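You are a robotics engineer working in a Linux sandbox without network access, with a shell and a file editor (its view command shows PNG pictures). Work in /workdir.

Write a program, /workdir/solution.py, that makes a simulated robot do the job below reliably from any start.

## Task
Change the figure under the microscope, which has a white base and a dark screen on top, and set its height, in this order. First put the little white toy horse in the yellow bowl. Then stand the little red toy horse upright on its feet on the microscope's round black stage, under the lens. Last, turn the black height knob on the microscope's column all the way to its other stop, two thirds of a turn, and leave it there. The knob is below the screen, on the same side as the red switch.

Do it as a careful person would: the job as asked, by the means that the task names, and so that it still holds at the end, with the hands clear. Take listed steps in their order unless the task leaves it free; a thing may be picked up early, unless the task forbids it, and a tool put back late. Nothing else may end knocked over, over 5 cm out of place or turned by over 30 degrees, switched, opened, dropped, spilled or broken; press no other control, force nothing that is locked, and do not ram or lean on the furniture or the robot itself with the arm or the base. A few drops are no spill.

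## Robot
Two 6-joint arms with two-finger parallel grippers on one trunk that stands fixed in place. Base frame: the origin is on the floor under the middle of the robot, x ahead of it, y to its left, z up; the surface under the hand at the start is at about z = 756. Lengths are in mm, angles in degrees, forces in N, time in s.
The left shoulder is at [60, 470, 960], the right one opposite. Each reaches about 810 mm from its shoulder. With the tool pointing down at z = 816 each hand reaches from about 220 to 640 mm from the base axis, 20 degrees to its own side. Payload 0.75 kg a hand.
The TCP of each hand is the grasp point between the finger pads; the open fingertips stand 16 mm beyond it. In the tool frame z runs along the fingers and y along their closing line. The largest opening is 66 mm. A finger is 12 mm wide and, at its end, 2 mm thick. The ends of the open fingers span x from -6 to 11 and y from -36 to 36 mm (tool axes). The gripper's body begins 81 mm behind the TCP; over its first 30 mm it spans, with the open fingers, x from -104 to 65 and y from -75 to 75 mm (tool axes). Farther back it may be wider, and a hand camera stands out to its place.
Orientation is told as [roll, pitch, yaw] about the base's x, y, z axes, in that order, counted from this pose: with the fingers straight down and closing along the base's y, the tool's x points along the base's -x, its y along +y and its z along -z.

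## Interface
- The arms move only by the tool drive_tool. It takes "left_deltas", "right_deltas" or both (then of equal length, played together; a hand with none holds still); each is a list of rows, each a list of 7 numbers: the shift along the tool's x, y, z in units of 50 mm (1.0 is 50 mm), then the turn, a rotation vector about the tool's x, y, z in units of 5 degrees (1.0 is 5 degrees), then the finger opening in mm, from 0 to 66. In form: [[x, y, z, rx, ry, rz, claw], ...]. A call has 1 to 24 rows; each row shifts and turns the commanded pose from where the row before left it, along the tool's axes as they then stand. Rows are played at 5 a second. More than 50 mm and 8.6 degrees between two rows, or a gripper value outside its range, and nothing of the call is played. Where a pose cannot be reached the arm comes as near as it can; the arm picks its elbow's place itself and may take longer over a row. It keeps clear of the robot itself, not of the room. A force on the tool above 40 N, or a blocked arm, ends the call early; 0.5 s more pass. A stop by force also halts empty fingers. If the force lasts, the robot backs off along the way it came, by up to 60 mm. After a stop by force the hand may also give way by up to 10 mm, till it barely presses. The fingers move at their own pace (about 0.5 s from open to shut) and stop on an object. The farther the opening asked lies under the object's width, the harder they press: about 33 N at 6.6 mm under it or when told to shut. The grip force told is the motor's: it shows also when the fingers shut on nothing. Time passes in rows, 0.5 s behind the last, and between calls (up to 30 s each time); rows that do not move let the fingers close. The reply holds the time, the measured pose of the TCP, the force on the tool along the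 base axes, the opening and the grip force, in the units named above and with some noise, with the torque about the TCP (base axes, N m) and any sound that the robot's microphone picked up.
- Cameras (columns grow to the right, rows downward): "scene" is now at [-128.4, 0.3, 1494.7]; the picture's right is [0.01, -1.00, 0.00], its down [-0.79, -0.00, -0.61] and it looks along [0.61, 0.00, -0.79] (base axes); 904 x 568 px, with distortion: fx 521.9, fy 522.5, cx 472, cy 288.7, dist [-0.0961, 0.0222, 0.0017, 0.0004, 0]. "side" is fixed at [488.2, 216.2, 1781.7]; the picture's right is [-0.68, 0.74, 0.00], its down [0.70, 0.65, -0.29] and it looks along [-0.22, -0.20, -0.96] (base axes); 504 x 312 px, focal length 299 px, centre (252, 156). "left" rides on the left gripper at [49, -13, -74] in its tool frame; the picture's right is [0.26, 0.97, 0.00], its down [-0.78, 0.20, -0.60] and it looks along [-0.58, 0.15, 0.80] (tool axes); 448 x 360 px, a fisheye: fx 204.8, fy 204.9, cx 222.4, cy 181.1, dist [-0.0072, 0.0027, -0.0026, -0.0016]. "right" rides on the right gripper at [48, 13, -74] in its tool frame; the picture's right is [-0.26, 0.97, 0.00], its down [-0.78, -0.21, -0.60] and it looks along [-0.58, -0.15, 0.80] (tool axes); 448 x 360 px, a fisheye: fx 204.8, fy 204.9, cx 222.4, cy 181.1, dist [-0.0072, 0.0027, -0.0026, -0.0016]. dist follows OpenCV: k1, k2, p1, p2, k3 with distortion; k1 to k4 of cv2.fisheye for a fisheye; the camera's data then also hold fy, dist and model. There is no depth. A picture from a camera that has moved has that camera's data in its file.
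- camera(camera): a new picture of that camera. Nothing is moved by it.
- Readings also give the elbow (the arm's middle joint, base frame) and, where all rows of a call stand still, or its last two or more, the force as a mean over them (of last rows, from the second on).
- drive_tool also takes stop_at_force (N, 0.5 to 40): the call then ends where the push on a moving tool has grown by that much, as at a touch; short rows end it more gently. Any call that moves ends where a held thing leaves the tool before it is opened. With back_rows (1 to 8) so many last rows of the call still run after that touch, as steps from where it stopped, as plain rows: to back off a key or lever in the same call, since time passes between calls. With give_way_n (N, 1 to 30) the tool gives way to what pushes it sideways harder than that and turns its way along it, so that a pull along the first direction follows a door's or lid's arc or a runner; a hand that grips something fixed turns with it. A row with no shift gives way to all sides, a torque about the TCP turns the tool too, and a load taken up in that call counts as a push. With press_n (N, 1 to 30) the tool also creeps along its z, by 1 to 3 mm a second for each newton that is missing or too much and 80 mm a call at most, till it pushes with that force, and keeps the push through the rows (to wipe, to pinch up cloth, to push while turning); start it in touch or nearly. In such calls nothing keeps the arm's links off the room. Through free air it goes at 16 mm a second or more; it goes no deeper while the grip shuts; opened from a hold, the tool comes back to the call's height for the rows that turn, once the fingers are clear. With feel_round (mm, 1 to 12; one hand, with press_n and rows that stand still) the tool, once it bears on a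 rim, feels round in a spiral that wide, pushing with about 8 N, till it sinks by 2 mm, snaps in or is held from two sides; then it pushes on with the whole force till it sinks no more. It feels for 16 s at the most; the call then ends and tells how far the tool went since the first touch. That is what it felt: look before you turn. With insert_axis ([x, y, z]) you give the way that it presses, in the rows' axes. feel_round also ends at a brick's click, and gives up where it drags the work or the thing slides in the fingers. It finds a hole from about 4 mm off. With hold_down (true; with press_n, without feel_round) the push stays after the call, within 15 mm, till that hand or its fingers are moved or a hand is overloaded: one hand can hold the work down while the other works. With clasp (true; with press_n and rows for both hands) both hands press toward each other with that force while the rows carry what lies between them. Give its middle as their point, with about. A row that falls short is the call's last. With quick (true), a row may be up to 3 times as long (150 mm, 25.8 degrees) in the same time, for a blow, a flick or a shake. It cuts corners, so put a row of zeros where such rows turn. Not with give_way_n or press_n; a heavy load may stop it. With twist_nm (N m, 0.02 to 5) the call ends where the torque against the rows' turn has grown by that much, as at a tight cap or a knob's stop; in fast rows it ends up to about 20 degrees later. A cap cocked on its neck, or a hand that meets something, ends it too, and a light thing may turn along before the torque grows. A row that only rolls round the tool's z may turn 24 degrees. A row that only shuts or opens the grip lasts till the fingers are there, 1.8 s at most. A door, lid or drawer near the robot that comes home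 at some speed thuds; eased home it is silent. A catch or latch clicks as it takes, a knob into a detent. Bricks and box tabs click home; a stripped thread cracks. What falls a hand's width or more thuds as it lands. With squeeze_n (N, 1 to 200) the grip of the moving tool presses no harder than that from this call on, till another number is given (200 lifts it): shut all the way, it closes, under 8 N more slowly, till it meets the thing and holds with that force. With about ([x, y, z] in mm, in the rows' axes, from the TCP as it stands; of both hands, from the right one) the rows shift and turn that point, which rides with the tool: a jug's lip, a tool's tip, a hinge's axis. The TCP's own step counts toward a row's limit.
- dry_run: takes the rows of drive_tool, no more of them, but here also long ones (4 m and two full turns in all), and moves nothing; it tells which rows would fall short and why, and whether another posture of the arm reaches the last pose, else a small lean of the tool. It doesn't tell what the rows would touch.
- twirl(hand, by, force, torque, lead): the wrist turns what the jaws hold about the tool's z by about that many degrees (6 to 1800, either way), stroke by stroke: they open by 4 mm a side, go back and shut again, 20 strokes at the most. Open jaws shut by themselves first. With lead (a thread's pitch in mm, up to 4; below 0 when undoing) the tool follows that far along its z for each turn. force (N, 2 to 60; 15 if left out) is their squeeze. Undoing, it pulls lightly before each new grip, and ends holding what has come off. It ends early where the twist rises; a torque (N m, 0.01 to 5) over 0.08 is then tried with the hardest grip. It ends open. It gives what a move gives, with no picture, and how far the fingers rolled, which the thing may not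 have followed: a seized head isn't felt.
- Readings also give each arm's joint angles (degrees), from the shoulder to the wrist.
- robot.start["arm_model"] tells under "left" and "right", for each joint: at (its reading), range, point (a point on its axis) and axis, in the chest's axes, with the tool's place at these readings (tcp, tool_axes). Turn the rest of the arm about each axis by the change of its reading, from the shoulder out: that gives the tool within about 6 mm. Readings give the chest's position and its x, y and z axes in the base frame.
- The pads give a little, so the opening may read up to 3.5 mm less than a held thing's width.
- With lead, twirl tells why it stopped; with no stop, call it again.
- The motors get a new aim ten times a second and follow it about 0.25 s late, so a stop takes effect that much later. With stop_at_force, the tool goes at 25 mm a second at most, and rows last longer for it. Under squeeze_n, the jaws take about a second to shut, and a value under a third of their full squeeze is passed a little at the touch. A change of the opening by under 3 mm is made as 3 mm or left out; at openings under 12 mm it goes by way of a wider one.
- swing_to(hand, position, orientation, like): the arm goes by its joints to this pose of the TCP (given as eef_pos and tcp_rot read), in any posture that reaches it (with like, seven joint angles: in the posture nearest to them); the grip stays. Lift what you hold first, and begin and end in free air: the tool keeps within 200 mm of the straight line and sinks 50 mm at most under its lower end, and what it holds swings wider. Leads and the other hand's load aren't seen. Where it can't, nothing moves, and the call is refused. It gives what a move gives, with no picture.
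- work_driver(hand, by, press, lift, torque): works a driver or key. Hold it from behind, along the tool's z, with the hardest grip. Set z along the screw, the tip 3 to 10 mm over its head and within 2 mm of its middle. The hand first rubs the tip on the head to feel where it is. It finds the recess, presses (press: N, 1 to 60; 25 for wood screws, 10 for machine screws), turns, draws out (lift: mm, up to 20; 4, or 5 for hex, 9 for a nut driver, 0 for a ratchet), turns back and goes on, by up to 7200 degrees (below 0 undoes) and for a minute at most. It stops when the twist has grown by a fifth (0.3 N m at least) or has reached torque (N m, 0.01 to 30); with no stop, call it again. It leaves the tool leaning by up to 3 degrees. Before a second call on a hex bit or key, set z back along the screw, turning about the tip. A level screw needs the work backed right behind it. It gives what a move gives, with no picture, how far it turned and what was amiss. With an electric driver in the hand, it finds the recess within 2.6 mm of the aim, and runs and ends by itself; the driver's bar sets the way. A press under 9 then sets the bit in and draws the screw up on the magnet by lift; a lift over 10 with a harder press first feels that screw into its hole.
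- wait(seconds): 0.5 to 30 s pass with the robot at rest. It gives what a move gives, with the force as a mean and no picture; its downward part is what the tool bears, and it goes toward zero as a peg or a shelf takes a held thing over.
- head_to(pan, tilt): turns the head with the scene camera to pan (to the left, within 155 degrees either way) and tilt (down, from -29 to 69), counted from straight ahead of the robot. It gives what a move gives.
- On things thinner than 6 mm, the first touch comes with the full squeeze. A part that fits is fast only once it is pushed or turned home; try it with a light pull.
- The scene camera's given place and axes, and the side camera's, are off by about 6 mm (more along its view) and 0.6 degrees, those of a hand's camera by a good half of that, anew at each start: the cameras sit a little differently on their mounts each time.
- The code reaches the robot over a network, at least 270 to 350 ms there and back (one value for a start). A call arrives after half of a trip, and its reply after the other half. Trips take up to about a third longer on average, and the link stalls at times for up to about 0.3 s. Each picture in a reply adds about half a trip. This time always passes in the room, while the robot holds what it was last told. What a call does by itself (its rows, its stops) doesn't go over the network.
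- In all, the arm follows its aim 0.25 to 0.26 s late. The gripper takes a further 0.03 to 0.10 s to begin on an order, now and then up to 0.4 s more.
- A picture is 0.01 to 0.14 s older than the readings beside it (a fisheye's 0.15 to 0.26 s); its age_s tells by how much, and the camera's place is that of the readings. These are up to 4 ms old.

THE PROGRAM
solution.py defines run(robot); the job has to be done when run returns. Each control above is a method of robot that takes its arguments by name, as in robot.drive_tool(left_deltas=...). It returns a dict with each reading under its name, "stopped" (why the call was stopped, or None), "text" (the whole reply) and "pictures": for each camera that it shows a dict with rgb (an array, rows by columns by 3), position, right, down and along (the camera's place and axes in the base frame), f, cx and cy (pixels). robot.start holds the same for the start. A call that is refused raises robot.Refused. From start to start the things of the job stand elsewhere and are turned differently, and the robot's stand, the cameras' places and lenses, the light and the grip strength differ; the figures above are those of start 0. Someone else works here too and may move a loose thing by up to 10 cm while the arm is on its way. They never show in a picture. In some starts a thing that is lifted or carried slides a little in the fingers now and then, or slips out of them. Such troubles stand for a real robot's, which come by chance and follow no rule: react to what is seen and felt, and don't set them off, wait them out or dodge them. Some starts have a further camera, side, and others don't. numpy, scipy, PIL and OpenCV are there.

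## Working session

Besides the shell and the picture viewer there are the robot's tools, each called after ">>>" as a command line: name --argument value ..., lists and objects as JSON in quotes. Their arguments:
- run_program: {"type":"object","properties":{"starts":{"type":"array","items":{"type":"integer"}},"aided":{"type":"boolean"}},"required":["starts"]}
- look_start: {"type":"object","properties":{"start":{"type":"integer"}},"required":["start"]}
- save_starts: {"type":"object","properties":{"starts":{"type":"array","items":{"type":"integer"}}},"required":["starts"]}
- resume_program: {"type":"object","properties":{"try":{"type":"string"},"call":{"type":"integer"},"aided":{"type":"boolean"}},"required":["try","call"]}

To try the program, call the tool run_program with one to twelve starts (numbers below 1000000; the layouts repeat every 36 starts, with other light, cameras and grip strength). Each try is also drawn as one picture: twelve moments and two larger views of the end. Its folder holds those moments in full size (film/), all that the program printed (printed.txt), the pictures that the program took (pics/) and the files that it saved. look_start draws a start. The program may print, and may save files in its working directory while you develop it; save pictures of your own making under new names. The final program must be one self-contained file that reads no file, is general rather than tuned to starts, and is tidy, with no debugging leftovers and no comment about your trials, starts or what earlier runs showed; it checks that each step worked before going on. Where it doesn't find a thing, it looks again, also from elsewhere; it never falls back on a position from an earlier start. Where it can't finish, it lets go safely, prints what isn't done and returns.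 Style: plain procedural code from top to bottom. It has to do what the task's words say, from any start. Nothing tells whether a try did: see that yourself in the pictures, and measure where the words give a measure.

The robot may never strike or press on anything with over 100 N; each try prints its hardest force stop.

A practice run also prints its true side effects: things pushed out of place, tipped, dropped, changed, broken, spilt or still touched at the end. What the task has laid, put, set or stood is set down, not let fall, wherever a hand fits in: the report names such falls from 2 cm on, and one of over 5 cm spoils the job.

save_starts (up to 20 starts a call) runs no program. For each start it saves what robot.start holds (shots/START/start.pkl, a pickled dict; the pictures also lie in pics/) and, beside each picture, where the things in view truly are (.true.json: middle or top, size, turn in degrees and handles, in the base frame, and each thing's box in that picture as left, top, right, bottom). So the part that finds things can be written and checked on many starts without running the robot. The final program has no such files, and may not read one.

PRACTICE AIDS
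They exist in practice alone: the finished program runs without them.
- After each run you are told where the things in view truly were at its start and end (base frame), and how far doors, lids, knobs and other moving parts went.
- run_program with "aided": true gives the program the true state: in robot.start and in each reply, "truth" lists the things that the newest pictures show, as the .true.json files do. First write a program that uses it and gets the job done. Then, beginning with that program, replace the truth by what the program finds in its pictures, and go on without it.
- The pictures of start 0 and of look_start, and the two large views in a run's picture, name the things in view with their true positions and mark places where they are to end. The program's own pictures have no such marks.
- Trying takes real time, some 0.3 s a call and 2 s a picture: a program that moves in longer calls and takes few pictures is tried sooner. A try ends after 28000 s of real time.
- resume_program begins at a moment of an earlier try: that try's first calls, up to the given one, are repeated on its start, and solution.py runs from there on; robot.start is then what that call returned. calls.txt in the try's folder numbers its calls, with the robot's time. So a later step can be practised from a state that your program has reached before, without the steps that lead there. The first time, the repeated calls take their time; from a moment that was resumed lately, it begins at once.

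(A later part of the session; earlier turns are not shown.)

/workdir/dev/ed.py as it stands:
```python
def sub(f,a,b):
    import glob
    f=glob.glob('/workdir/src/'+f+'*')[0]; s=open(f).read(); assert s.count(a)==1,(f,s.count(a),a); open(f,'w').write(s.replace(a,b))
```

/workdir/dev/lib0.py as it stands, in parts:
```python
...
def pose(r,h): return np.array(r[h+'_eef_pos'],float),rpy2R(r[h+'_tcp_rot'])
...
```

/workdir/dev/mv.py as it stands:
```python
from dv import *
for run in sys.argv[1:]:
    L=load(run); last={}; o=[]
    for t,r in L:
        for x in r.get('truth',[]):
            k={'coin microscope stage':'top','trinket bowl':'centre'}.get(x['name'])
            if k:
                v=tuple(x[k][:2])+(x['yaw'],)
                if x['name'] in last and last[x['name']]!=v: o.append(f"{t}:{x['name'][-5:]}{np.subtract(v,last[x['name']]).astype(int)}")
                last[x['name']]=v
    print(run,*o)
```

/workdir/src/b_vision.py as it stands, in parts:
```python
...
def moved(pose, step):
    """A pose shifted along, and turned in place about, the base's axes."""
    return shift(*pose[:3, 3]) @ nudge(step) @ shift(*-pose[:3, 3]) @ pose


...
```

```bash
cd /workdir; cat src/c_kin.py src/d_find.py
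```

```text
# ---------------------------------------------------------------- the arms' geometry

UPPER_ARM, FOREARM, HAND = np.array([59.55, 0, 300]), 300.0, 199.7
JOINT_RANGE = np.array([(-175, -104, 2, -175, -105, -175), (175, 70, 178, 175, 126, 175)])


def elbow_pose(arm, joints):
    return (shift(*arm.shoulder) @ spin(Z, arm.side * joints[..., 0]) @ spin(Y, joints[..., 1])
            @ shift(*UPPER_ARM) @ spin(Y, joints[..., 2]))


def forward(arm, joints):
    """The tool's pose for six joint angles, or a stack of poses for rows of them."""
    return (elbow_pose(arm, joints) @ shift(z=FOREARM) @ spin(Z, arm.side * joints[..., 3])
            @ spin(Y, joints[..., 4]) @ spin(Z, arm.side * joints[..., 5]) @ shift(z=HAND))


def postures(arm, pose):
    """The joint angles that put the tool at a pose, with the wrist bent one way or the other."""
    wrist = apply(pose, (0, 0, -HAND)) - arm.shoulder
    span, upper = norm(wrist), norm(UPPER_ARM)
    if not 100 < span < upper + FOREARM - 1:
        return []
    lean = angle_between(wrist, (0, 0, 1))
    lift = lean - np.degrees(np.arccos((upper ** 2 + span ** 2 - FOREARM ** 2) / (2 * upper * span)))
    fore = lean + np.degrees(np.arccos((FOREARM ** 2 + span ** 2 - upper ** 2) / (2 * FOREARM * span)))
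    lift -= angle_between(UPPER_ARM, (0, 0, 1))
    rest = spin(Y, -fore) @ spin(Z, -heading(wrist)) @ pose
    return [np.array([arm.side * heading(wrist), lift, fore - lift,
                      arm.side * heading(bend * rest[:2, 2]),
                      bend * angle_between(rest[:3, 2], (0, 0, 1)),
                      arm.side * heading(bend * rest[2, :2] * (-1, 1))]) for bend in (1, -1)]


def nearest_posture(arm, pose, joints):
    options = postures(arm, pose)
    if not options:
        raise RuntimeError("a place is out of the arm's reach")
    return min(options, key=lambda option: abs(option - joints).sum())


def tool_reading(reply, name):
    roll, pitch, yaw = reply[name + "_tcp_rot"]
    return shift(*reply[name + "_eef_pos"]) @ spin(Z, yaw) @ spin(Y, pitch) @ spin(X, roll) @ spin(Y, 180)


def read_arm(arm, reply):
    angles = np.delete(reply[arm.name + "_joint angles"], 2)
    solved = nearest_posture(arm, tool_reading(reply, arm.name), angles)
    arm.joints = solved if abs(solved - angles).max() < 1 else angles
    arm.gap = reply[arm.name + "_finger_gap"]


def make_arm(start, name):
    """An arm's state, with its camera's true place found from the fingers in its picture."""
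    side = 1 if name == "right" else -1
    tool, view = tool_reading(start, name), make_view(start["pictures"][name])
    arm = SimpleNamespace(name=name, side=side, shoulder=np.array([60, -470 * side, 960]),
                          command=tool, opening=66.0, mount=inv(tool) @ view.pose, bias=np.zeros(6))
    read_arm(arm, start)
    usual = shift(*(50.7, 12.7 * side, -75) - arm.mount[:3, 3]) @ arm.mount
    view.free[300:] = 0
    error, _ = fit(view, [fingers(arm.gap)], lambda step: [inv(usual @ nudge(step))],
                   np.array([3, 3, 3, 0.3, 0.3, 0.3]))
    arm.eye = usual @ nudge(error)
    return arm


# ---------------------------------------------------------------- finding things

JOINT_DOUBT = np.array([1.5, 1.5, 2.0, 3.5, 3.5, 3.0])
SEEN, WELL_SEEN = 0.5, 0.75
WORK_AREA, WORK_REACH = np.array([450, 0, DESK]), 520
MAP_CORNER, MAP_CELL, MAP_SHAPE = np.array([200, -700, DESK]), 10.0, (70, 140, 30)


def look(job, camera):
    picture = job.robot.camera(camera=camera)["pictures"][camera]
    return make_view(picture, job.arms.get(camera))


def take_bearings(job, arm, needed=False):
    """Look with a hand camera; where it sees the microscope, correct the arm's joint errors by it."""
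    view = look(job, arm.name)
    if arm.held is not None:
        view.free[covered(view, RED_HORSE, inv(arm.eye) @ arm.held, 3)] = 0
    for doubt in (arm.doubt, 1.2):
        error, support = fit(view, [MICROSCOPE], lambda e: [inv(camera_pose(view, e)) @ job.scope],
                             doubt * JOINT_DOUBT)
        if support > WELL_SEEN:
            arm.bias, arm.doubt = arm.bias + error, 0.25
            return view
    if needed:
        raise RuntimeError("the microscope is not where it was expected")
    return view


def align(job, view, thing, pose, spread):
    """Refine a thing's pose, and with it the joint errors of the arm that took the picture."""
    def place(error):
        camera = inv(camera_pose(view, error[6:12]))
        return [camera @ moved(pose, error[:6]), camera @ shift(*error[12:]) @ job.scope]

    joint_spread = JOINT_DOUBT * (view.arm.doubt if view.arm else 0)
    scope_spread = [0.03 * norm(pose[:3, 3] - job.scope[:3, 3])] * 3
    error, support = fit(view, [thing, MICROSCOPE], place, np.r_[spread, joint_spread, scope_spread])
    return SimpleNamespace(support=support, pose=moved(pose, error[:6]), error=error[6:12])


def surface_under(job, point):
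    """The point of the desk, or of the microscope's base, below a point."""
    local = apply(inv(job.scope), point)[:2]
    on_base = np.all((local > BASE.points.min(0)[:2]) & (local < BASE.points.max(0)[:2]))
    return np.array([point[X], point[Y], DESK + STAGE_HEIGHT * on_base])


def turns_of(rests, step):
    return [spin(Z, yaw) @ rest for rest in rests for yaw in range(0, 360, step)]


def upright(pose):
    return pose[Z, Z] > 0.95


def horse_spread(pose):
    return np.array((4, 4, 0, 0, 0, 8) if upright(pose) else (4, 4, 0.3, 5, 5, 8))


def find_microscope(view):
    camera = camera_pose(view)
    for guess in scan(view, [BASE, STAGE, PLATE], turns_of([np.eye(4)], 10), WORK_AREA, 250)[:4]:
        error, support = fit(view, [MICROSCOPE], lambda step: [inv(camera) @ moved(guess, step)],
                             np.array([8, 8, 8, 0.6, 0.6, 5]))
        if support > WELL_SEEN:
            pose = moved(guess, error)
            sight = pose[:3, 3] - camera[:3, 3]
            on_desk = pose[:3, 3] + sight * (DESK - pose[Z, 3]) / sight[Z]
            return shift(*on_desk) @ spin(Z, heading(pose[:, X]))
    return None


def find_bowl(job, view, centre=WORK_AREA, reach=WORK_REACH):
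    for reach in (reach, 30):
        pose = scan(view, BOWL, [np.eye(4)], centre, reach)[0]
        centre = pose[:3, 3]
    return align(job, view, BOWL, pose, (6, 6, 0, 0, 0, 0))


def best_match(job, view, figure, poses):
    """The best match for a horse among some poses, each also taken with head and tail swapped."""
    poses = poses + [pose @ spin(Z, 180) for pose in poses if abs(pose[Z, X]) < 0.5]
    matches = [align(job, view, figure, pose, horse_spread(pose)) for pose in poses]
    return max(matches, key=lambda match: match.support + 0.05 * upright(match.pose))


def find_horse(job, view, figure, centre, reach):
    """The best match for a horse, standing or fallen, within reach of a centre."""
    scope = inv(camera_pose(view)) @ job.scope
    if figure is RED_HORSE:
        ignore = covered(view, [SWITCH, LEVER], scope, 3)
    else:
        ignore = covered(view, [BASE, CARRIAGE, COLUMN, SCREEN], scope, 2)
        ignore &= ~ndimage.binary_erosion(covered(view, [STAGE], scope, 0), iterations=2)
    for step, reach in ((60, reach), (15, 25)):
        poses = scan(view, figure, turns_of(HORSE_RESTS, step), surface_under(job, centre), reach, ignore)
        centre = poses[0][:3, 3]
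    standing, fallen = ([pose for pose in poses if upright(pose) == kind] for kind in (True, False))
    return best_match(job, view, figure, standing[:2] + fallen[:4])


def white_in_bowl(job, view):
    """Whether a pale patch of about a horse's size shows in the bowl."""
    bowl = inv(camera_pose(view)) @ job.places["bowl"]
    pale = covered(view, BOWL_INSIDE, bowl, 0) & (view.free > 0) & (view.shades["yellow"] < 0.4)
    return pale.sum() > 0.4 * covered(view, WHITE_HORSE, bowl @ shift(z=28), 0).sum()


def map_clutter(job, view):
    """Distances to whatever else may stand on the desk, beside or behind the microscope."""
    red, _, blue = cv2.split(cv2.GaussianBlur(view.picture["rgb"].astype(np.float32), (0, 0), 1.5))
    cells = MAP_CORNER + MAP_CELL * np.moveaxis(np.indices(MAP_SHAPE), 0, -1)
    at = pixels(view, apply(inv(view.pose), cells))
    warmth = sample((red - blue) / (np.minimum(red, 140) + 30), at)
    strange = (warmth < 0.55 * np.median(warmth[:40, 30:-30, 0])) & (cells[..., X] > job.scope[X, 3])
    known = (covered(view, MICROSCOPE, inv(view.pose) @ job.scope, 6)
             | covered(view, BOWL, inv(view.pose) @ job.places["bowl"], 6))
    standing = np.cumprod(strange & (sample(np.float32(known), at) == 0), axis=Z)
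    return (ndimage.distance_transform_edt(standing == 0) - 0.5) * MAP_CELL


KNOB_HUB = shift(54.5, -48.5, 152) @ aim(90, 0)


def knob_angle(job, view):
    """Where the knob's white stripe points, clockwise from straight up."""
    angles = np.arange(-180, 180)
    strips = np.array(list(product(-np.arange(5.0, 14), np.arange(-4.5, 4.6, 0.5), [0], [1])))
    points = (inv(camera_pose(view)) @ job.scope @ KNOB_HUB @ spin(Z, angles) @ strips.T)[:, :3]
    light = sample(view.shades["white"], pixels(view, points.swapaxes(1, 2))).reshape(len(angles), 9, -1)
    ridge = (light[..., 5:-5] - np.maximum(light[..., :-10], light[..., 10:])).mean(1).max(1)
    if ridge.max() < 0.04:
        raise RuntimeError("the knob's pointer is not to be seen")
    return angles[ndimage.gaussian_filter1d(ridge, 3, mode="wrap").argmax()]
```

```bash
cd /workdir; cat src/e_plan.py src/f_move.py
```

```text
# ---------------------------------------------------------------- keeping clear of things

def lattice(low, high, spacing=14):
    return np.array(list(product(*(np.linspace(a, b, int((b - a) / spacing) + 2) for a, b in zip(low, high)))))


# Rail, motor, wrist, upper housing and hand camera, in the tool frame.
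GRIPPER = np.vstack([
    lattice((-30, -75, -108), (30, 75, -81)),
    lattice((-35, -20, -160), (20, 20, -120)),
    lattice((-45, -30, -225), (28, 30, -170), 25),
    apply(shift(-82.5, 0, -104.6) @ spin(Y, 25), lattice((-21, -21, -23), (48, 21, 0))),
    apply(shift(50, 0, -75) @ spin(Y, -36), lattice((-10, -25, -15), (8, 25, 2)))])
STAND = np.array([(-300, -620, 0), (190, 620, 835)])
PEDESTAL = np.array([(-85, -85, -200), (85, 85, 30)])
STAND_OFF = 75
STATIONS = (0, 4, 18, 32, 46, 60, STAND_OFF)
LOAD = points_of(RED_HORSE)[::13]
NO_LOAD = LOAD[:0]


def hand_points(arm):
    """Points all over the hand but for its fingertips."""
    blade = np.array([(x, side * (arm.opening / 2 + y), z) for side in (1, -1) for z in range(-60, 1, 12)
                      for x in (0.36 * z - 5, 4, 14 - 0.29 * z) for y in (0, min(8 - 0.4 * z, 28))])
    return np.vstack([GRIPPER, blade])


def load_points(arm):
    return NO_LOAD if arm.held is None else apply(arm.held, LOAD)


def distance_to(points, extent, rounded=False):
    """How far points are from the box, or the upright cylinder, that spans some other points."""
    low, high = extent.min(0), extent.max(0)
    x, y, z = np.moveaxis(abs(points - (low + high) / 2), -1, 0)
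    half_x, half_y, half_z = (high - low) / 2
    over = np.array([np.hypot(x, y) - half_x, z - half_z] if rounded else [x - half_x, y - half_y, z - half_z])
    return norm(np.maximum(over, 0), axis=0) + np.minimum(over.max(0), 0)


def clearance(job, arm, path, load=NO_LOAD, spare=None):
    """For each row of joint angles, the room round the arm and its load.

    What the hand is going for can be spared; the load may then also touch the ground.
    """
    tool, elbow = forward(arm, path), elbow_pose(arm, path)
    hand = np.vstack([load, hand_points(arm)])
    forearm = np.outer(np.linspace(100, FOREARM - 40, 6), (0, 0, 1))
    points = np.array([np.vstack([apply(a, hand), apply(b, forearm)]) for a, b in zip(tool, elbow)])
    cells = np.moveaxis(points - MAP_CORNER, -1, 0) / MAP_CELL
    behind = job.scope[:3, 3] + [(150, -1000, 70), (1000, 1000, 1000)]
    local = apply(inv(job.scope), points)
    ground = np.minimum(local[..., Z], distance_to(local, BASE.points))
    ground[:, :len(load)] += 20 * bool(spare)
    rooms = [ground, ndimage.map_coordinates(job.clutter, cells, order=1, mode="nearest"),
             distance_to(points, behind), distance_to(points, STAND),
             distance_to(points, PEDESTAL + arm.shoulder, True)]
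    rooms += [distance_to(local, piece.points, piece is LENS)
              for piece in (SWITCH, LEVER, LENS, CARRIAGE, KNOB_BAR, COLUMN, SCREEN)]
    rooms += [distance_to(apply(inv(pose), points), points_of(THINGS[name]), name == "bowl")
              for name, pose in job.places.items() if name != spare]
    return (np.min(rooms, 0) - np.repeat([0, 35], [len(hand), len(forearm)])).min(1)


def range_left(joints):
    return np.minimum(joints - JOINT_RANGE[0], JOINT_RANGE[1] - joints).min(-1)


def way_out(pose, slope):
    """The direction in which the hand backs away from a pose, rising at a slope."""
    return (spin(Z, heading(-pose[:, Z])) @ spin(Y, -slope))[:3, X]


def stand_off(pose, way, distance):
    return shift(*way * distance) @ shift(z=min(distance, 4)) @ pose


def choose(job, arm, options, what, wanted=18):
    """Of the options for getting to something, take the one that leaves the arm most room and ease.

    An option is a cost, a tool pose, the way out from it and the pose of the horse that is taken
    or left there. Returns the pose, the way out and the joint angles at the start of the way in.
    """
    best, lowest = None, np.inf
    for cost, pose, way, figure in sorted(options, key=lambda option: option[0]):
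        if cost >= lowest:
            break
        stations = [postures(arm, stand_off(pose, way, distance)) for distance in STATIONS]
        if not all(stations):
            continue
        load = NO_LOAD if figure is None else apply(inv(pose) @ figure, LOAD)
        for path in np.swapaxes(stations, 0, 1):
            spare_range = range_left(path - arm.bias).min()
            if spare_range < 5 or abs(np.diff(path, axis=0)).max() > 40:
                continue
            room = clearance(job, arm, path, load, what).min()
            total = (cost + 0.3 * max(0, wanted - room) ** 2 + max(0, 20 - spare_range)
                     + max(0, 25 - abs(path[:, 4]).min()) + 15 * (path[0, 4] > 0)
                     + 0.03 * abs(path[-1] - arm.joints).sum())
            if room > 3 and total < lowest:
                best, lowest = (pose, way, path[-1]), total
    if not best:
        raise RuntimeError("the hand cannot get to the " + what)
    return best


def steady_wrist(path):
    """Shift the forearm's and the hand's rolls away from where the wrist is straight."""
    steps = np.diff(path, axis=0)
    bent = np.clip(abs(path[1:, [4]] + path[:-1, [4]]) / 40 - 0.3, 0.01, 1)
    rolls = steps[:, [3, 5]]
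    steps[:, [3, 5]] = bent * (rolls + (rolls * (1 - bent)).sum(0) / bent.sum())
    return np.cumsum(np.vstack([path[0], steps]), axis=0)


def plan_route(job, arm, goal):
    """A path of joint angles to a goal: the direct one, bent at random until it is clear."""
    start = arm.joints + arm.bias
    share = np.linspace(0, 1, int(np.clip(abs(goal - start).max() / 4, 12, 30)))
    waves = np.sin(np.pi * np.outer(share, (1, 2, 3))) / (1, 2, 3)
    best, load = start + np.outer(share, goal - start), load_points(arm)
    first, last = clearance(job, arm, best[[0, -1]], load) - 2
    wanted = np.minimum(20 + 30 * arm.doubt, np.minimum(first + 100 * share, last + 100 * (1 - share)))

    def judge(path):
        path = steady_wrist(path)
        lack = np.maximum(wanted - clearance(job, arm, path, load), 3 - range_left(path - arm.bias))
        track = forward(arm, path)[:, :3, 3]
        cost = (np.maximum(lack, 0) ** 2).sum() + 0.5 * norm(np.diff(track, axis=0), axis=1).sum()
        if arm.held is not None:
            toward_edge = track[[0, -1], X].min() - track[:, X].min()
            cost += toward_edge ** 2 + 2 * track[:, Z].max()
        return cost, lack.max()

    random = np.random.default_rng(0)
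    lowest, lack = judge(best)
    for trial in range(700):
        if lack < 4 and trial % 100 == 99 * (arm.held is not None):
            break
        bend = random.normal(size=(3, 6)) * (random.random((3, 6)) < 0.25) * random.choice((2, 5, 15))
        path = best + waves @ (bend * (1, 1, 1, 3, 2, 3))
        cost, short = judge(path)
        if cost < lowest:
            best, lowest, lack = path, cost, short
    if lack > 12:
        raise RuntimeError("there is no clear way for the arm")
    return steady_wrist(best)


# ---------------------------------------------------------------- moving

# By how much each joint's command has to lead before friction lets it follow, and its usual sag.
SLACK, SAG = np.array([0.18, 1.05, 0.42, 0.25, 0.25, 0.25]), np.array([0, -1.3, -0.3, 0, -0.15, 0])


def tool_pose(arm):
    return forward(arm, arm.joints + arm.bias)


def between(start, goal, length, angle):
    """Poses along the straight way to a goal, no farther apart than a length and an angle."""
    step = step_between(start, goal)
    count = int(max(norm(step[:3]) / length, norm(step[3:]) / angle)) + 1
    return [start @ nudge(step * (index + 1) / count) for index in range(count)]


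def anchor_command(job, arm):
    """Rows are steps from the commanded pose, so make that a known one: where the tool is."""
    arm.command = forward(arm, arm.joints + arm.sag)
    angles = Rotation.from_matrix((arm.command @ spin(Y, 180))[:3, :3]).as_euler("xyz", degrees=True)
    try:
        read_arm(arm, job.robot.swing_to(hand=arm.name, position=arm.command[:3, 3].tolist(),
                                         orientation=angles.tolist(),
                                         like=np.insert(arm.joints, 2, 0).tolist()))
    except job.robot.Refused:
        pass


def play(job, arm, commands, **options):
    """Send the tool through commanded poses, and notice a stop or a lost load."""
    rows = []
    for command in commands:
        for pose in between(arm.command, command, 30, 8):
            rows.append([*(step_between(arm.command, pose) / (50, 50, 50, 5, 5, 5)).tolist(), arm.opening])
            arm.command = pose
    for first in range(0, len(rows), 24):
        reply = job.robot.drive_tool(**{arm.name + "_deltas": rows[first:first + 24]}, **options)
        read_arm(arm, reply)
        trouble = reply["stopped"] or next((key for key in reply if "out of reach" in key), None)
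        if arm.held is not None and arm.gap < 3:
            arm.held, trouble = None, "the horse slipped out of the fingers"
        if trouble:
            anchor_command(job, arm)
            raise RuntimeError(trouble)
    return reply


def follow(job, arm, path):
    """Move along true joint angles, with each joint's command leading by its slack."""
    path = np.vstack([arm.joints, path - arm.bias])
    sense = np.clip(np.diff(path, axis=0) / 0.04, -1, 1)
    lead = arm.slack * sense
    commands = np.vstack([path[0] + lead[0], path[1:] + lead, [path[-1] + lead[-1]] * 2, path[-1]])
    play(job, arm, forward(arm, commands + arm.sag))
    lesson = np.clip(path[-1] - arm.joints, -1.5, 1.5) * (0.3, 0.5, 0.35, 0.05, 0.2, 0.05)
    arm.sag = np.clip(arm.sag + lesson, SAG - SLACK, SAG + SLACK)
    arm.slack = np.clip(arm.slack + lesson * sense[-1], 0.5 * SLACK, 2 * SLACK)


def glide(job, arm, *poses, tolerance=1.0):
    """Move in straight lines through poses and settle on the last."""
    for _ in range(4):
        path = [arm.joints + arm.bias]
        for goal in poses:
            for pose in between(forward(arm, path[-1]), goal, 10, 7):
                path.append(nearest_posture(arm, pose, path[-1]))
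        if abs(np.diff(path, axis=0)).max() > 45 or range_left(path[-1] - arm.bias) < 1:
            raise RuntimeError("the arm cannot go straight there")
        follow(job, arm, np.array(path[1:]))
        poses = poses[-1:]
        miss = norm(step_between(tool_pose(arm), poses[0])[:3])
        if miss < tolerance:
            return
    if miss > 8:
        raise RuntimeError("the hand is held up")


def travel(job, arm, joints):
    """Go round things to joint angles; on a way that ends in a tight place, take bearings before it."""
    path = plan_route(job, arm, joints)
    halt = np.flatnonzero(clearance(job, arm, path, load_points(arm)) > 35).max(initial=0)
    if len(path) / 3 < halt < len(path) - 1:
        follow(job, arm, path[1:halt + 1])
        arm.doubt = max(arm.doubt, 0.6)
        take_bearings(job, arm)
        path = plan_route(job, arm, joints)
    follow(job, arm, path[1:])
    arm.doubt = max(arm.doubt, 0.6)


def set_fingers(job, arm, opening, **options):
    arm.opening = float(opening)
    play(job, arm, [arm.command] * 2, **options)


def rest_pose(arm):
    return shift(250, -480 * arm.side, 1080) @ aim(0, 90)


def park(job, arm):
    joints = postures(arm, rest_pose(arm))[0]
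    if abs(joints - arm.joints).max() > 10:
        travel(job, arm, joints)


def withdraw(job, arm):
    """Back out of a tight place the way the hand went in."""
    if arm.way is not None:
        here, way, arm.way = tool_pose(arm), arm.way, None
        distance = max(10, STAND_OFF - (here - arm.target)[:3, 3] @ way)
        glide(job, arm, shift(z=4) @ here, tolerance=2.5)
        glide(job, arm, stand_off(here, way, distance), tolerance=8)
```

```bash
cd /workdir; cat src/g_task.py src/h_steps.py; cat dev/suffix.py dev/mk.sh
```

```text
# ---------------------------------------------------------------- looking round

HEAD_TURNS = [(0, 50), (12, 58), (-12, 42)]


def survey(job):
    """Find the microscope, the bowl and what else is on the desk, turning the head if need be."""
    for pan, tilt in HEAD_TURNS:
        job.robot.head_to(pan=pan, tilt=tilt)
        view = look(job, "scene")
        scope = find_microscope(view)
        if scope is None:
            continue
        job.scope = scope
        note_place(job, "red horse", find_horse(job, view, RED_HORSE, home_ground(job, "red horse"), 280))
        if note_place(job, "bowl", find_bowl(job, view)):
            if job.clutter is None:
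                job.clutter = map_clutter(job, view)
            return
    if job.clutter is None:
        raise RuntimeError("the microscope and the bowl are not both in sight")


def home_ground(job, name):
    """The middle of the part of the desk on which a horse is looked for."""
    return job.scope[:3, 3] + (-50, -220 if name == "red horse" else 150, 0)


def note_place(job, name, match):
    if match.support > SEEN:
        job.places[name] = match.pose
    return match.support > SEEN


def accept(job, arm, name, match):
    """Take a hand camera's match for true, or give up on it."""
    if not note_place(job, name, match):
        raise RuntimeError(f"the {name} is not where it was expected")
    arm.bias, arm.doubt = arm.bias + match.error, 0.25
    return match.pose


def peer_at(job, arm, point):
    """Bring a hand camera to where it looks down on a point from near by."""
    options = []
    for azimuth, dip, distance in product(range(-120, 121, 20), (35, 50, 65), (80, 110, 140)):
        pose = shift(*point) @ aim(azimuth, dip) @ shift(-30, 0, -distance)
        cost = 0.1 * abs(azimuth - 70 * arm.side) + 0.2 * abs(dip - 50) + 0.3 * distance
        options.append((cost, pose, np.zeros(3), None))
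    travel(job, arm, choose(job, arm, options, "place to look from", 30 + 30 * arm.doubt)[2])
    return take_bearings(job, arm)


def locate_horse(job, arm, name):
    """Find a horse with the head camera, then see from near by how it stands or lies."""
    match = find_horse(job, look(job, "scene"), THINGS[name], home_ground(job, name), 280)
    note_place(job, name, match)
    view = peer_at(job, arm, match.pose[:3, 3])
    return accept(job, arm, name, find_horse(job, view, THINGS[name], match.pose[:3, 3], 40))


# ---------------------------------------------------------------- handling the horses

GRIP_POINT = np.array([5.0, 0.0, 7.0])
CARRY_DIP = 31
SQUEEZE = 12


def grips(job, name):
    """Ways to take a horse: by its flanks, or from chest to tail."""
    pose = job.places[name]
    floor = surface_under(job, pose[:3, 3])[Z]
    for axis, skew, half_turn in product((Y, X), (0, -10, 10, -20, 20), (90, -90)):
        if abs(pose[Z, axis]) > 0.3 or (axis == X and skew):
            continue
        for dip in (22, 25, 28, 32, 45, 60, 75, 90, 100, 110, 120):
            tool = shift(*pose[:3, 3]) @ aim(heading(pose[:, axis]) + half_turn + skew, dip) @ shift(*-GRIP_POINT)
            tool = shift(z=max(0, floor + 1 - apply(tool, [(0, 0, 16), (11, 0, 16)])[:, Z].min())) @ tool
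            cost = 0.6 * abs(skew) + 40 * (axis == X)
            lean = angle_between(tool[:3, :3].T @ pose[:3, Z], aim(0, CARRY_DIP)[Z, :3])
            cost += min(0.3 * lean ** 2, 150) if name == "red horse" else 0.1 * abs(dip - 60)
            for slope in (14, 30, 45) if dip < 60 else (90,):
                yield cost + 3 * (slope < 45), tool, way_out(tool, slope), pose


def pick_up(job, arm, name):
    figure, first = THINGS[name], job.places[name]
    arm.opening = 50.0
    tool, way, joints = choose(job, arm, grips(job, name), name)
    width = np.ptp(apply(inv(tool) @ first, figure[0].points)[:, Y])
    arm.opening = min(66.0, width + 24)
    travel(job, arm, joints)
    arm.target, arm.way = tool, way
    pose = accept(job, arm, name, best_match(job, take_bearings(job, arm), figure, [first]))
    for distance in (30, 0, 0, 0):
        if norm((pose - first)[:3, 3]) > 20 or abs(pose[:3, X] @ first[:3, X]) < 0.95:
            raise RuntimeError(f"the {name} is no longer as it was seen")
        arm.target = shift(*(pose - first)[:3, 3]) @ tool
        if norm(step_between(tool_pose(arm), arm.target)[:3] * (1, 1.5, 0.8)) < 1.8:
            break
        glide(job, arm, stand_off(arm.target, way, distance), tolerance=4 if distance else 1.4)
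        match = align(job, look(job, arm.name), figure, pose, 0.6 * horse_spread(pose))
        if distance or match.support > SEEN:
            pose = accept(job, arm, name, match)
    set_fingers(job, arm, width + 7)
    set_fingers(job, arm, 0, squeeze_n=SQUEEZE)
    if not 10 < arm.gap < width + 6:
        set_fingers(job, arm, min(66, width + 24))
        raise RuntimeError(f"the fingers missed the {name}")
    arm.held = inv(tool_pose(arm)) @ job.places.pop(name)
    arm.held[Y, 3] = 0
    withdraw(job, arm)


def check_hold(job, view, name):
    """See how the horse sits between the fingers now; it may have slid or swung in them."""
    arm, view = view.arm, make_view(view.picture, view.arm)
    scope = inv(camera_pose(view)) @ job.scope
    best, held = SEEN, arm.held
    for swing in (0, 25, -25, 50, -50, 75, -75):
        for swap in (0, 180):
            guess = moved(held, np.array([0, 0, 0, 0, swing, 0.0])) @ spin(Z, swap)
            error, support = fit(view, [THINGS[name], MICROSCOPE],
                                 lambda step: [inv(arm.eye) @ moved(guess, step), scope],
                                 np.array([3, 0.4, 2.5, 5, 6, 5]))
            if support - 0.1 * bool(swing) > best:
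                best, arm.held = support - 0.1 * bool(swing), moved(guess, error)
        if best > WELL_SEEN:
            return


def tool_for(arm, turn, spot):
    """The tool pose, turned like this, at which the held horse just touches a spot from above."""
    carried = turn @ arm.held
    carried[:3, 3] = 0
    return shift(*spot[:2]) @ resting(RED_HORSE, carried, spot[Z]) @ inv(arm.held)


def let_go(job, arm, name):
    job.places[name], width, arm.held = tool_pose(arm) @ arm.held, arm.gap, None
    set_fingers(job, arm, min(66, width + 7))
    set_fingers(job, arm, min(66, width + 24))
    withdraw(job, arm)


def stand_on(job, arm, name, spot):
    """Stand the held horse on its feet at a spot."""
    up = arm.held[:3, Z]
    dip, roll = np.degrees(np.arcsin(-up[Z])), heading(up[:2] * (-1, 1))
    options = []
    for azimuth, lean, slope in product(range(-90, 121, 5), range(-12, 13, 2), (12, 30)):
        tool = tool_for(arm, aim(azimuth, dip + lean) @ spin(Z, roll), spot)
        options.append((0.3 * lean ** 2, tool, way_out(tool, slope), tool @ arm.held))
    tool, way, joints = choose(job, arm, options, "place for the " + name)
    travel(job, arm, joints)
    arm.target, arm.way = tool, way
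    for distance in (25, 4, 0, 0, 0):
        check_hold(job, take_bearings(job, arm, needed=True), name)
        arm.target = tool_for(arm, tool, spot)
        miss = (tool_pose(arm) - arm.target)[:3, 3]
        if norm(miss) < 4 and miss[Z] < 1:
            break
        glide(job, arm, stand_off(arm.target, way, distance), tolerance=2.5 if distance else 1.4)
    let_go(job, arm, name)


# ---------------------------------------------------------------- the three steps

KNOB_STOP = 120
ATTEMPTS = 6


def put_white_in_bowl(job):
    arm, name = job.arms["left"], "white horse"
    if arm.held is None:
        locate_horse(job, arm, name)
        pick_up(job, arm, name)
    note_place(job, "bowl", find_bowl(job, look(job, "scene")))
    bowl = job.places["bowl"]
    options = [(dip - 55, tool_for(arm, aim(azimuth, dip), apply(bowl, BOWL_FLOOR * UP)), UP, None)
               for azimuth in range(-120, 61, 15) for dip in (55, 70, 85)]
    tool, way, joints = choose(job, arm, options, "bowl")
    travel(job, arm, joints)
    arm.target, arm.way = tool, way
    for distance in (45, 0):
        view = take_bearings(job, arm)
        check_hold(job, view, name)
        bowl = accept(job, arm, "bowl", align(job, view, BOWL, bowl, (8, 8, 0, 0, 0, 0)))
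        arm.target = tool_for(arm, tool, apply(bowl, BOWL_FLOOR * UP))
        glide(job, arm, stand_off(arm.target, way, distance), tolerance=3)
    let_go(job, arm, name)
    if not white_in_bowl(job, take_bearings(job, arm)):
        raise RuntimeError("the white horse does not show in the bowl")
    park(job, arm)


def stand_red_on_stage(job):
    arm, name = job.arms["right"], "red horse"
    if arm.held is None:
        if stands_on_stage(job, locate_horse(job, arm, name)):
            return
        pick_up(job, arm, name)
    check_hold(job, take_bearings(job, arm), name)
    stand_on(job, arm, name, apply(job.scope, STAGE_HEIGHT * UP))
    pose = job.places[name]
    pose = shift(*pose[:2, 3]) @ resting(RED_HORSE, spin(Z, heading(pose[:, X])), DESK + STAGE_HEIGHT)
    match = best_match(job, take_bearings(job, arm, needed=True), RED_HORSE, [pose])
    if not stands_on_stage(job, accept(job, arm, name, match)):
        raise RuntimeError("the red horse does not stand in the middle of the stage")


def stands_on_stage(job, pose):
    return upright(pose) and norm((pose - job.scope)[:2, 3]) < 14


def roll_torque(arm, reply):
    return np.dot(reply[arm.name + "_moment"], tool_pose(arm)[:3, Z])


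def turn_knob(job):
    arm = job.arms["right"]
    hub = job.scope @ KNOB_HUB @ shift(z=-3.5)
    way = -hub[:3, Z]
    arm.opening = 32.0
    travel(job, arm, nearest_posture(arm, stand_off(hub, way, 50), np.array([0, 0, 0, 0, -60, 0])))
    angle = knob_angle(job, take_bearings(job, arm, needed=True))
    if job.knob_sense is None:
        if abs(abs(angle) - KNOB_STOP) > 20:
            raise RuntimeError("the knob's pointer is not seen at a stop")
        job.knob_sense = -np.sign(angle)
    arm.target, arm.way = hub @ spin(Z, angle), way
    for distance in (25, 0, 0):
        glide(job, arm, arm.target @ shift(z=-distance), tolerance=3 if distance else 1.5)
        take_bearings(job, arm, needed=True)
    set_fingers(job, arm, 0, squeeze_n=25)
    if not 3 < arm.gap < 14:
        raise RuntimeError("the fingers missed the knob")
    sense = job.knob_sense
    roll = max(0, KNOB_STOP - sense * angle - 4)
    free = roll_torque(arm, play(job, arm, arm.command @ spin(Z, sense * np.linspace(0, roll, 4)[1:])))
    for _ in range(5):
        if sense * (free - roll_torque(arm, play(job, arm, [arm.command @ spin(Z, 3 * sense)]))) > 0.25:
            break
    set_fingers(job, arm, 32)
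    withdraw(job, arm)
    glide(job, arm, stand_off(hub, way, 50), tolerance=8)
    if sense * knob_angle(job, take_bearings(job, arm, needed=True)) < KNOB_STOP - 4:
        raise RuntimeError("the knob is short of its stop")
    park(job, arm)


def recover(job):
    """After a mishap, back the hands out and see anew where everything is."""
    for arm in job.arms.values():
        if arm.held is None and arm.opening < 30:
            set_fingers(job, arm, 36)
        withdraw(job, arm)
        if arm.held is None:
            park(job, arm)
    survey(job)


def persist(job, step):
    """Try a step till it has worked, and tell whether it did."""
    for attempt in range(ATTEMPTS):
        try:
            if attempt:
                recover(job)
            step(job)
            return True
        except (RuntimeError, job.robot.Refused) as trouble:
            print(f"{step.__name__}: {trouble}")
    return False


def run(robot):
    job = SimpleNamespace(robot=robot, scope=None, clutter=None, places={}, knob_sense=None,
                          arms={name: make_arm(robot.start, name) for name in ("left", "right")})
    for arm in job.arms.values():
        arm.sag, arm.slack, arm.held, arm.way, arm.doubt = SAG, SLACK, None, None, 1.0
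        play(job, arm, [rest_pose(arm)])
        anchor_command(job, arm)
    survey(job)
    for step in (put_white_in_bowl, stand_red_on_stage, turn_knob):
        if not persist(job, step):
            print("Not done", step.__name__)
            return
    survey(job)
    print("Done")


# ---- development logging
import pickle as _pk, traceback as _tb, time as _tm, copy as _cp, sys as _sys
np.set_printoptions(precision=1,suppress=True,linewidth=200)
_L=[]; _T=[]; _F=[]
def _log(*a): _T.append(' '.join(str(x) for x in a))
class _Proxy:
    def __init__(s,r): s._r=r; s.start=r.start; s.Refused=r.Refused; _L.append(('start',r.start)); s.n=0
    def __getattr__(s,k):
        def f(**a):
            s.n+=1
            try: r=getattr(s._r,k)(**a)
            except s.Refused as e: _log('REFUSED',k,e); raise
            fr=_sys._getframe(1); st=[]
            while fr and len(st)<7 and fr.f_code.co_name!='run':
                if not fr.f_code.co_name.startswith('_'): st.append(fr.f_code.co_name)
                fr=fr.f_back
            _L.append((f'{s.n} '+(st[2] if len(st)>2 else st[-1] if st else ''),r))
            if k=='camera':
                for c in r['pictures'].values(): c['n']=s.n
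                _log(f'#{s.n} camera',a['camera'],'<'.join([x for x in st if x not in('look','take_bearings','persist')][:2]))
                for t in r.get('truth',[]):
                    if t['name']=='toy horse': _log('      truth',t['centre'],t['yaw'],t['tilt'],t['foot_top_z'])
                    if 'dial' in t['name'] and t['now']: _log('      truth dial',t['now'])
            else:
                h=a.get('hand') or next((x[:-7] for x in a if x.endswith('_deltas')),None)
                if h: _log(f'#{s.n} {k}','<'.join(x for x in st if x not in('play','follow','persist'))[:34],len(a.get(h+'_deltas',[])),'t',r['time'],r[h+'_eef_pos'],'q',np.delete(r[h+'_joint angles'],2).round().astype(int),'F',np.round(r[h+'_ft_force']).astype(int),'Mz',round(float(np.dot(r[h+'_moment'],tool_reading(r,h)[:3,2])),2),'gap',r[h+'_finger_gap'],r[h+'_gripper_force'],r['stopped'] or '',{x:r[x] for x in r if x not in s.start and x!='truth' and 'allow' not in x} or '')
            return r
        return f
_fit=fit
def fit(view,things,place,spread):
    e,s=_fit(view,things,place,spread); fr=_sys._getframe(1); who=fr.f_code.co_name+'<'+fr.f_back.f_code.co_name
    names=['MICROSCOPE' if t is MICROSCOPE else 'BOWL' if t is BOWL else 'RED_HORSE' if t is RED_HORSE else 'WHITE_HORSE' if t is WHITE_HORSE else None for t in things]
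    _F.append(dict(n=view.picture.get('n',0),who=who,names=names,poses=place(e),support=[s],free=np.packbits(view.free>0))); _log('    fit',who,names[0],int(100*s),e[:12]); return e,s
_follow=follow
def follow(job,arm,path,*a,**k):
    _follow(job,arm,path,*a,**k); _log('    miss',(tool_pose(arm)-forward(arm,path[-1]))[:3,3],((arm.joints+arm.bias-path[-1])*100).round().astype(int),'sag',(arm.sag*100).astype(int),'slack',(arm.slack*100).astype(int))
_choose=choose
def choose(job,arm,options,*a,**k):
    t=_tm.time(); c=_choose(job,arm,options,*a,**k)
    if c: _log('    choose az',round(heading(c[0][:,Y])-90),'dip',round(float(np.degrees(np.arctan2(-c[0][2,2],-c[0][2,0])))),'way',c[1],'q',c[2].round(),'room',clearance(job,arm,nearest_posture(arm,c[0],c[2])[None],spare=a[0]),round(_tm.time()-t,1),'s')

    return c
_plan=plan_route
def plan_route(job,arm,goal):
    t=_tm.time(); p=_plan(job,arm,goal); _log('    route room',clearance(job,arm,p,load_points(arm)).round().astype(int)[::2],'zmax',forward(arm,p)[:,2,3].max().round(),round(_tm.time()-t,1),'s'); return p
_S={}; _K={}
def _snap(job,view):
    _S[view.picture['n']]=_cp.deepcopy(dict(scope=job.scope,places=job.places,arms=job.arms)); _K['clutter']=job.clutter; return view
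_look=look
def look(job,camera): return _snap(job,_look(job,camera))
_tbear=take_bearings
def take_bearings(job,*a,**k): return _snap(job,_tbear(job,*a,**k))
def _hp(p): return f"{apply(p,(5.5,0,2.2))} yaw {heading(p[:,X]):.0f} tilt {angle_between(p[:3,Z],UP):.0f}"
_ch=check_hold
def check_hold(job,view,*a,**k):
    r=_ch(job,view,*a,**k); _log('      HELD',_hp(tool_pose(view.arm)@view.arm.held),'in tool',view.arm.held[:3,3],r if r is not None else ''); return r
_bm=best_match
def best_match(*a,**k):
    m=_bm(*a,**k); _log('      BEST',_hp(m.pose),round(m.support,2)); return m
_run=run
_print=print
def print(*a): _log('PRINT',*a); _print(*a)
def run(robot):
    try: _run(_Proxy(robot))
    except Exception: _log(_tb.format_exc()); _print('CRASH',_tb.format_exc()[-300:])
    finally:
        _pk.dump(_L,open('log.pkl','wb')); _pk.dump((_S,_K),open('snaps.pkl','wb')); _pk.dump(_F,open('fits.pkl','wb')); open('trace.txt','w').write('\n'.join(_T)+'\n')
#!/bin/bash
cd /workdir; cat src/[a-y]_*.py "$@" > solution.py; python -c "import solution"
```

```bash
cd /workdir; cat dev/ed.py dev/tr.sh dev/sm.sh dev/dv.py dev/u11.py dev/multi.py; ls; ls runs 2>/dev/null | tail -30
```

```text
def sub(f,a,b):
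    import glob
    f=glob.glob('/workdir/src/'+f+'*')[0]; s=open(f).read(); assert s.count(a)==1,(f,s.count(a),a); open(f,'w').write(s.replace(a,b))
#!/bin/bash
cd /workdir/dev; d=$(python -c "from sheet import *;print(rdir('$1'))"); awk -v a=${2:-0} -v b=${3:-9999} '/^#/{n=substr($1,2)+0} n>=a&&n<=b' $d/trace.txt | sed -e 's/  */ /g;s/\[ /[/g;s/drive_tool //' | grep -v -E "${4:-^ZZZ}" | cut -c1-190
#!/bin/bash
# short summary of runs: choices, held checks, prints
for r in "$@"; do echo "== $r"; ./tr.sh $r | awk '/^#/{n=$1} /choose/{printf "[az %s dip %s %s] ",$3,$5,$(NF-2)} /PRINT|Error/{printf "\n%s %s\n",n,$0}'; done
import glob,pickle,time,sys,json
sys.path.insert(0,'/workdir/dev')
from sheet import sheet,load,pics,rdir
exec(''.join(open(f).read() for f in sorted(glob.glob('/workdir/src/[a-y]_*.py'))))
np.set_printoptions(precision=1,suppress=True,linewidth=200)
def shot(i): return pickle.load(open(f'/workdir/shots/{i}/start.pkl','rb'))
def truth(s):
    th={}
    for f in glob.glob(f'/workdir/shots/{s%36}/pics/*.true.json'):
        for t in json.load(open(f))['things']:
            n=t['name']
            if n=='toy horse': n='white' if t['centre'][2]>790 else 'red'
            th[n]=t
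    hp=lambda t:shift(*t['centre'][:2],t['foot_top_z'][0]+20.4)@spin(Z,t['yaw'])@shift(-5.5)
    return dict(scope=shift(*th['coin microscope stage']['top'][:2],756)@spin(Z,-29.6),red=hp(th['red']),white=hp(th['white']),bowl=shift(*th['trinket bowl']['centre'][:2],756))
def drawv(view,things,poses,z=2,crop=None,flip=None):
    im=cv2.resize(view.picture['rgb'],None,fx=z,fy=z,interpolation=cv2.INTER_CUBIC)
    e=edge_model(view,things,lambda g:poses,np.zeros(1)); d,c=find_edges(view,e,2.5); ok=(abs(d)<1.2)&(c>.04); fr=sample(view.free,e.at)>.9
    for p,o,f in zip(e.at,ok,fr):
        if f: cv2.circle(im,tuple(int(x) for x in np.round((p+.5)*z-.5)),1 if z>1 else 0,(0,255,0) if o else (255,0,255),-1)
    if crop:
        u=(pixels(view,poses[-1][:3,3])+.5)*z; im=cv2.getRectSubPix(im,(crop*z,crop*z),tuple(map(float,u)))
    if flip is None: flip=view.picture.get('model')=='fisheye'
    return im[::-1,::-1] if flip else im
def sub(f,a,b):
    f='/workdir/src/'+f; s=open(f).read(); assert s.count(a)==1,(f,s.count(a),a); open(f,'w').write(s.replace(a,b))
_C={}
def moment(run,n):
    import copy
    if run not in _C:
        L=load(run); _C[run]=({c['n']:(k,c,r.get('truth')) for t,r in L[1:] for k,c in r.get('pictures',{}).items()},)+pickle.load(open(rdir(run)+'/snaps.pkl','rb'))
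    P,S,K=_C[run]; k,c,tr=P[n]; job=SimpleNamespace(**copy.deepcopy(S[n]),**K)
    return job,make_view(c,job.arms.get(k)),tr
from dv import *
job,view,tr=moment('17_1100',7)
base=job.scope.copy(); job.clutter=job.clutter*0+200
def rep(arm,c,fig,what):
    path=np.array([nearest_posture(arm,stand_off(c[0],c[1],d),c[2]) for d in STATIONS]); load=apply(fig,LOAD)
    return f"az {heading(c[0][:,Y])-90:.0f} dip {np.degrees(np.arctan2(-c[0][2,2],-c[0][2,0])):.0f} sl {np.degrees(np.arcsin(c[1][2])):.0f} {clearance(job,arm,path,load,what).round().astype(int)} rng {range_left(path).min():.0f}"
for sx,sy in product((391,441,491),(-77,-27,23)):
    job.scope=shift(sx,sy,756)@spin(Z,-29.6); job.places={}; o=[]
    arm=job.arms['right']; arm.opening=40.
    for flip in (0,180):
        arm.held=inv(aim(0,31)@shift(*-GRIP_POINT))@spin(Z,flip); spot=apply(job.scope,16*UP); options=[]
        for az,lean,sl in product(range(-90,121,5),range(-12,13,2),(12,30)):
            tool=tool_for(arm,aim(az,31+lean),spot); options.append((.3*lean**2,tool,way_out(tool,sl),tool@arm.held))
        t=time.time()
        try: o.append(rep(arm,choose(job,arm,options,'x'),arm.held,'x'))
        except RuntimeError: o.append('none')
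    arm=job.arms['left']; arm.opening=44.
    job.places={'bowl':shift(sx-48,sy+180,756),'white horse':shift(sx,sy,792.4)@spin(Z,90)}
    try: c=choose(job,arm,grips(job,'white horse'),'white horse'); o.append(rep(arm,c,inv(c[0])@job.places['white horse'],'white horse'))
    except RuntimeError: o.append('none')
    print(sx,sy,' | '.join(o).replace('  ',' '),round(time.time()-t,1))
# python multi.py "12_3:84 12_4:90" crop  -> sheet of the best fit of the last kind per picture
from dv import *
import dv
crop=int(sys.argv[2]) if len(sys.argv)>2 else None
ims=[];lab=[];C={}
for tok in sys.argv[1].split():
    run,ns=tok.split(':')
    if run not in C:
        L=load(run); C[run]=({c['n']:(t,k,c) for t,r in L[1:] for k,c in r.get('pictures',{}).items()},pickle.load(open(rdir(run)+'/fits.pkl','rb')))
    P,F=C[run]
    for n in map(int,ns.split(',')):
        t,k,c=P[n]; v=make_view(c); fs=[f for f in F if f['n']==n and f['names'][0]]
        if not fs: ims.append(c['rgb'][::-1,::-1] if k in('left','right') else c['rgb']); lab.append(f'{run}:{n}'); continue
        last=fs[-1]['names'][0]; f=max([f for f in fs if f['names'][0]==last],key=lambda f:f['support'][0]); v.free=np.unpackbits(f['free'])[:v.free.size].reshape(v.free.shape).astype(np.float32)
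        m=len(f['names']); ims.append(drawv(v,[getattr(dv,x) for x in f['names']][::-1],list(f['poses'][:m])[::-1],3 if crop else 2,crop)); lab.append(f"{run}:{n} {int(100*f['support'][0])}")
n=len(ims); cols=6 if n>15 else 5 if n>8 else 4 if n>6 else 3 if n>4 else n; w=min(1600//cols,520)
sheet(ims,cols,(w,w if crop else int(w*.8)),labels=lab)
dev
pics
runs
shots
solution.py
src
start0
tab.py
012_start1
012_start3
012_start4
012_start5
012_start6
013_start10
013_start11
013_start4
013_start7
013_start8
013_start9
014_start12
014_start13
014_start14
014_start15
014_start16
014_start7
015_start7
016_start12
016_start13
016_start14
016_start15
016_start16
016_start17
017_start1100
017_start1461
017_start1822
017_start2183
017_start378
017_start739
```

```bash
cd /workdir/dev; cp -r ../src src_v2; cat > e1.py <<'E'
from ed import sub
sub('g',"""    for axis, skew, half_turn in product((Y, X), (0, -10, 10, -20, 20), (90, -90)):
        if abs(pose[Z, axis]) > 0.3 or (axis == X and skew):
            continue
        for dip in (22, 25, 28, 32, 45, 60, 75, 90, 100, 110, 120):""","""    for axis, skew, half_turn in product((Y, X), (0, -13, 13, -26, 26), (90, -90)):
        if abs(pose[Z, axis]) > 0.3 or (axis == X and abs(skew) > 15):
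            continue
        for dip in (22, 25, 28, 30, 32, 45, 60, 75, 90, 100, 110, 120):""")
sub('g',"""            if support - 0.1 * bool(swing) > best:
                best, arm.held = support - 0.1 * bool(swing), moved(guess, error)""","""            support -= 0.1 * bool(swing) + 0.08 * bool(swap)
            if support > best:
                best, arm.held = support, moved(guess, error)""")
E
python e1.py; python u11.py; cd ..; dev/mk.sh dev/suffix.py
```

```text
391 -77 az 0 dip 31 sl 12 [12 14 14 12 11 15 15] rng 28 | az 0 dip 31 sl 12 [12 14 14 12 12 15 16] rng 28 | az -77 dip 30 sl 45 [ 4 4 5 5 12 5 13] rng 21 3.2
391 -27 az 0 dip 31 sl 12 [12 14 14 12 11 15 15] rng 23 | az 0 dip 31 sl 12 [12 14 14 12 12 15 16] rng 23 | az -64 dip 32 sl 45 [ 9 7 9 8 12 5 14] rng 28 3.2
391 23 az 0 dip 31 sl 12 [12 14 14 12 11 15 15] rng 15 | az 0 dip 31 sl 12 [12 14 14 12 12 15 16] rng 15 | az -64 dip 32 sl 45 [ 9 7 9 8 12 5 14] rng 32 3.6
441 -77 az 0 dip 31 sl 12 [12 14 14 12 11 15 15] rng 26 | az 0 dip 31 sl 12 [12 14 14 12 12 15 16] rng 26 | az -77 dip 30 sl 45 [ 4 4 5 5 12 5 13] rng 17 3.1
441 -27 az 0 dip 31 sl 12 [12 14 14 12 11 15 15] rng 20 | az 0 dip 31 sl 12 [12 14 14 12 12 15 16] rng 20 | az -64 dip 32 sl 45 [ 9 7 9 8 12 5 14] rng 24 3.2
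441 23 az 0 dip 31 sl 12 [12 14 14 12 11 15 15] rng 12 | az 0 dip 31 sl 12 [12 14 14 12 12 15 16] rng 12 | az -64 dip 32 sl 45 [ 9 7 9 8 12 5 14] rng 29 3.4
491 -77 az 0 dip 31 sl 12 [12 14 14 12 11 15 15] rng 23 | az 0 dip 31 sl 12 [12 14 14 12 12 15 16] rng 23 | az -77 dip 30 sl 45 [ 4 4 5 5 12 5 13] rng 10 2.6
491 -27 az 0 dip 31 sl 12 [12 14 14 12 11 15 15] rng 16 | az 0 dip 31 sl 12 [12 14 14 12 12 15 16] rng 16 | az -64 dip 32 sl 45 [ 9 7 9 8 12 5 14] rng 20 2.6
491 23 az 5 dip 31 sl 12 [11 11 13 13 11 10 10] rng 11 | az 0 dip 31 sl 12 [12 14 14 12 12 15 16] rng 8 | az -64 dip 32 sl 45 [ 9 7 9 8 12 5 14] rng 24 2.9
```

```bash
cd /workdir/dev; ./tr.sh 17_1822 20 30 'truth|fit'; python mv.py 17_1822
```

```text
#20 camera left pick_up<put_white_in_bowl
#21 set_fingers<pick_up<put_white_in_b 2 t 68.3 [498.0, -17.8, 797.3] q [38 55 76 -76 -36 52] F [-6 3 2] Mz 0.06 gap 25.1 0.1 {'left_mean force': [-5.52, 3.13, 1.4], 'right_mean force': [5.9
#22 set_fingers<pick_up<put_white_in_b 2 t 70.2 [498.7, -17.1, 797.1] q [38 55 76 -76 -36 52] F [-9 6 2] Mz 0.06 gap 15.9 9.4 {'left_mean force': [-5.18, 3.53, 1.74], 'right_mean force': [5.
#23 glide<withdraw<pick_up<put_white_i 5 t 72.1 [498.3, -17.0, 798.1] q [38 55 76 -77 -36 53] F [0 0 -2] Mz -0.04 gap 15.9 10.6 
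 miss [-0.4 0.1 -3.1] [-1 36 -20 -28 -7 3] sag [-6 -175 -31 5 -19 0] slack [22 130 37 16 23 16]
#24 glide<withdraw<pick_up<put_white_i 5 t 73.9 [500.4, -16.9, 802.1] q [38 55 76 -76 -35 53] F [2 -2 -3] Mz -0.05 gap 15.9 10.3 
 miss [1.7 0.2 0.9] [-3 -8 -15 -16 35 15] sag [-5 -171 -26 6 -26 -1] slack [22 126 42 17 16 17]
#25 glide<withdraw<pick_up<put_white_i 12 t 77.3 [485.6, 54.2, 821.7] q [32 45 94 -72 -42 42] F [7 -3 -3] Mz 0.03 gap 15.9 9.4 
 miss [0.8 1. 3.4] [-5 -48 57 113 0 -131] sag [-4 -147 -45 0 -26 5] slack [20 101 22 12 16 12]
#26 camera scene put_white_in_bowl
 choose az -105 dip 55 way [0. 0. 1.] q [19. 26. 96. -140. -62. 73.] room [35.8] 0.0 s
 route room [7 26 41 40 34 27 34 36] zmax 879.0 0.4 s
#27 travel<put_white_in_bowl 21 t 83.7 [452.2, 210.3, 880.1] q [19 26 96 -139 -60 72] F [-7 1 -3] Mz 0.08 gap 15.9 10.3 
 miss [-1.5 -0.6 1.6] [14 -35 25 -1 0 11] sag [-8 -129 -54 0 -26 4] slack [16 84 31 12 16 12]
#28 camera left put_white_in_bowl
 HELD [447.1 219. 875.2] yaw 66 tilt 30 in tool [5.8 -0.2 7.9] 
#29 glide<put_white_in_bowl 8 t 92.9 [455.4, 215.4, 850.4] q [19 30 97 -137 -57 68] F [-2 0 -1] Mz -0.05 gap 15.9 9.0 
 miss [2.4 -0.6 2.1] [-3 -11 -28 7 14 -10] sag [-7 -124 -44 0 -29 5] slack [15 89 40 12 14 12]
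#30 glide<put_white_in_bowl 5 t 94.8 [453.0, 216.2, 849.2] q [19 30 97 -138 -57 69] F [1 0 -1] Mz -0.06 gap 15.9 9.6 
 miss [-0. 0.3 0.9] [0 -14 0 -15 -6 22] sag [-7 -117 -44 1 -28 4] slack [15 96 40 12 12 12]
17_1822 27 follow: bowl[1 4 3] 101 persist:stage[1 0 0]
```

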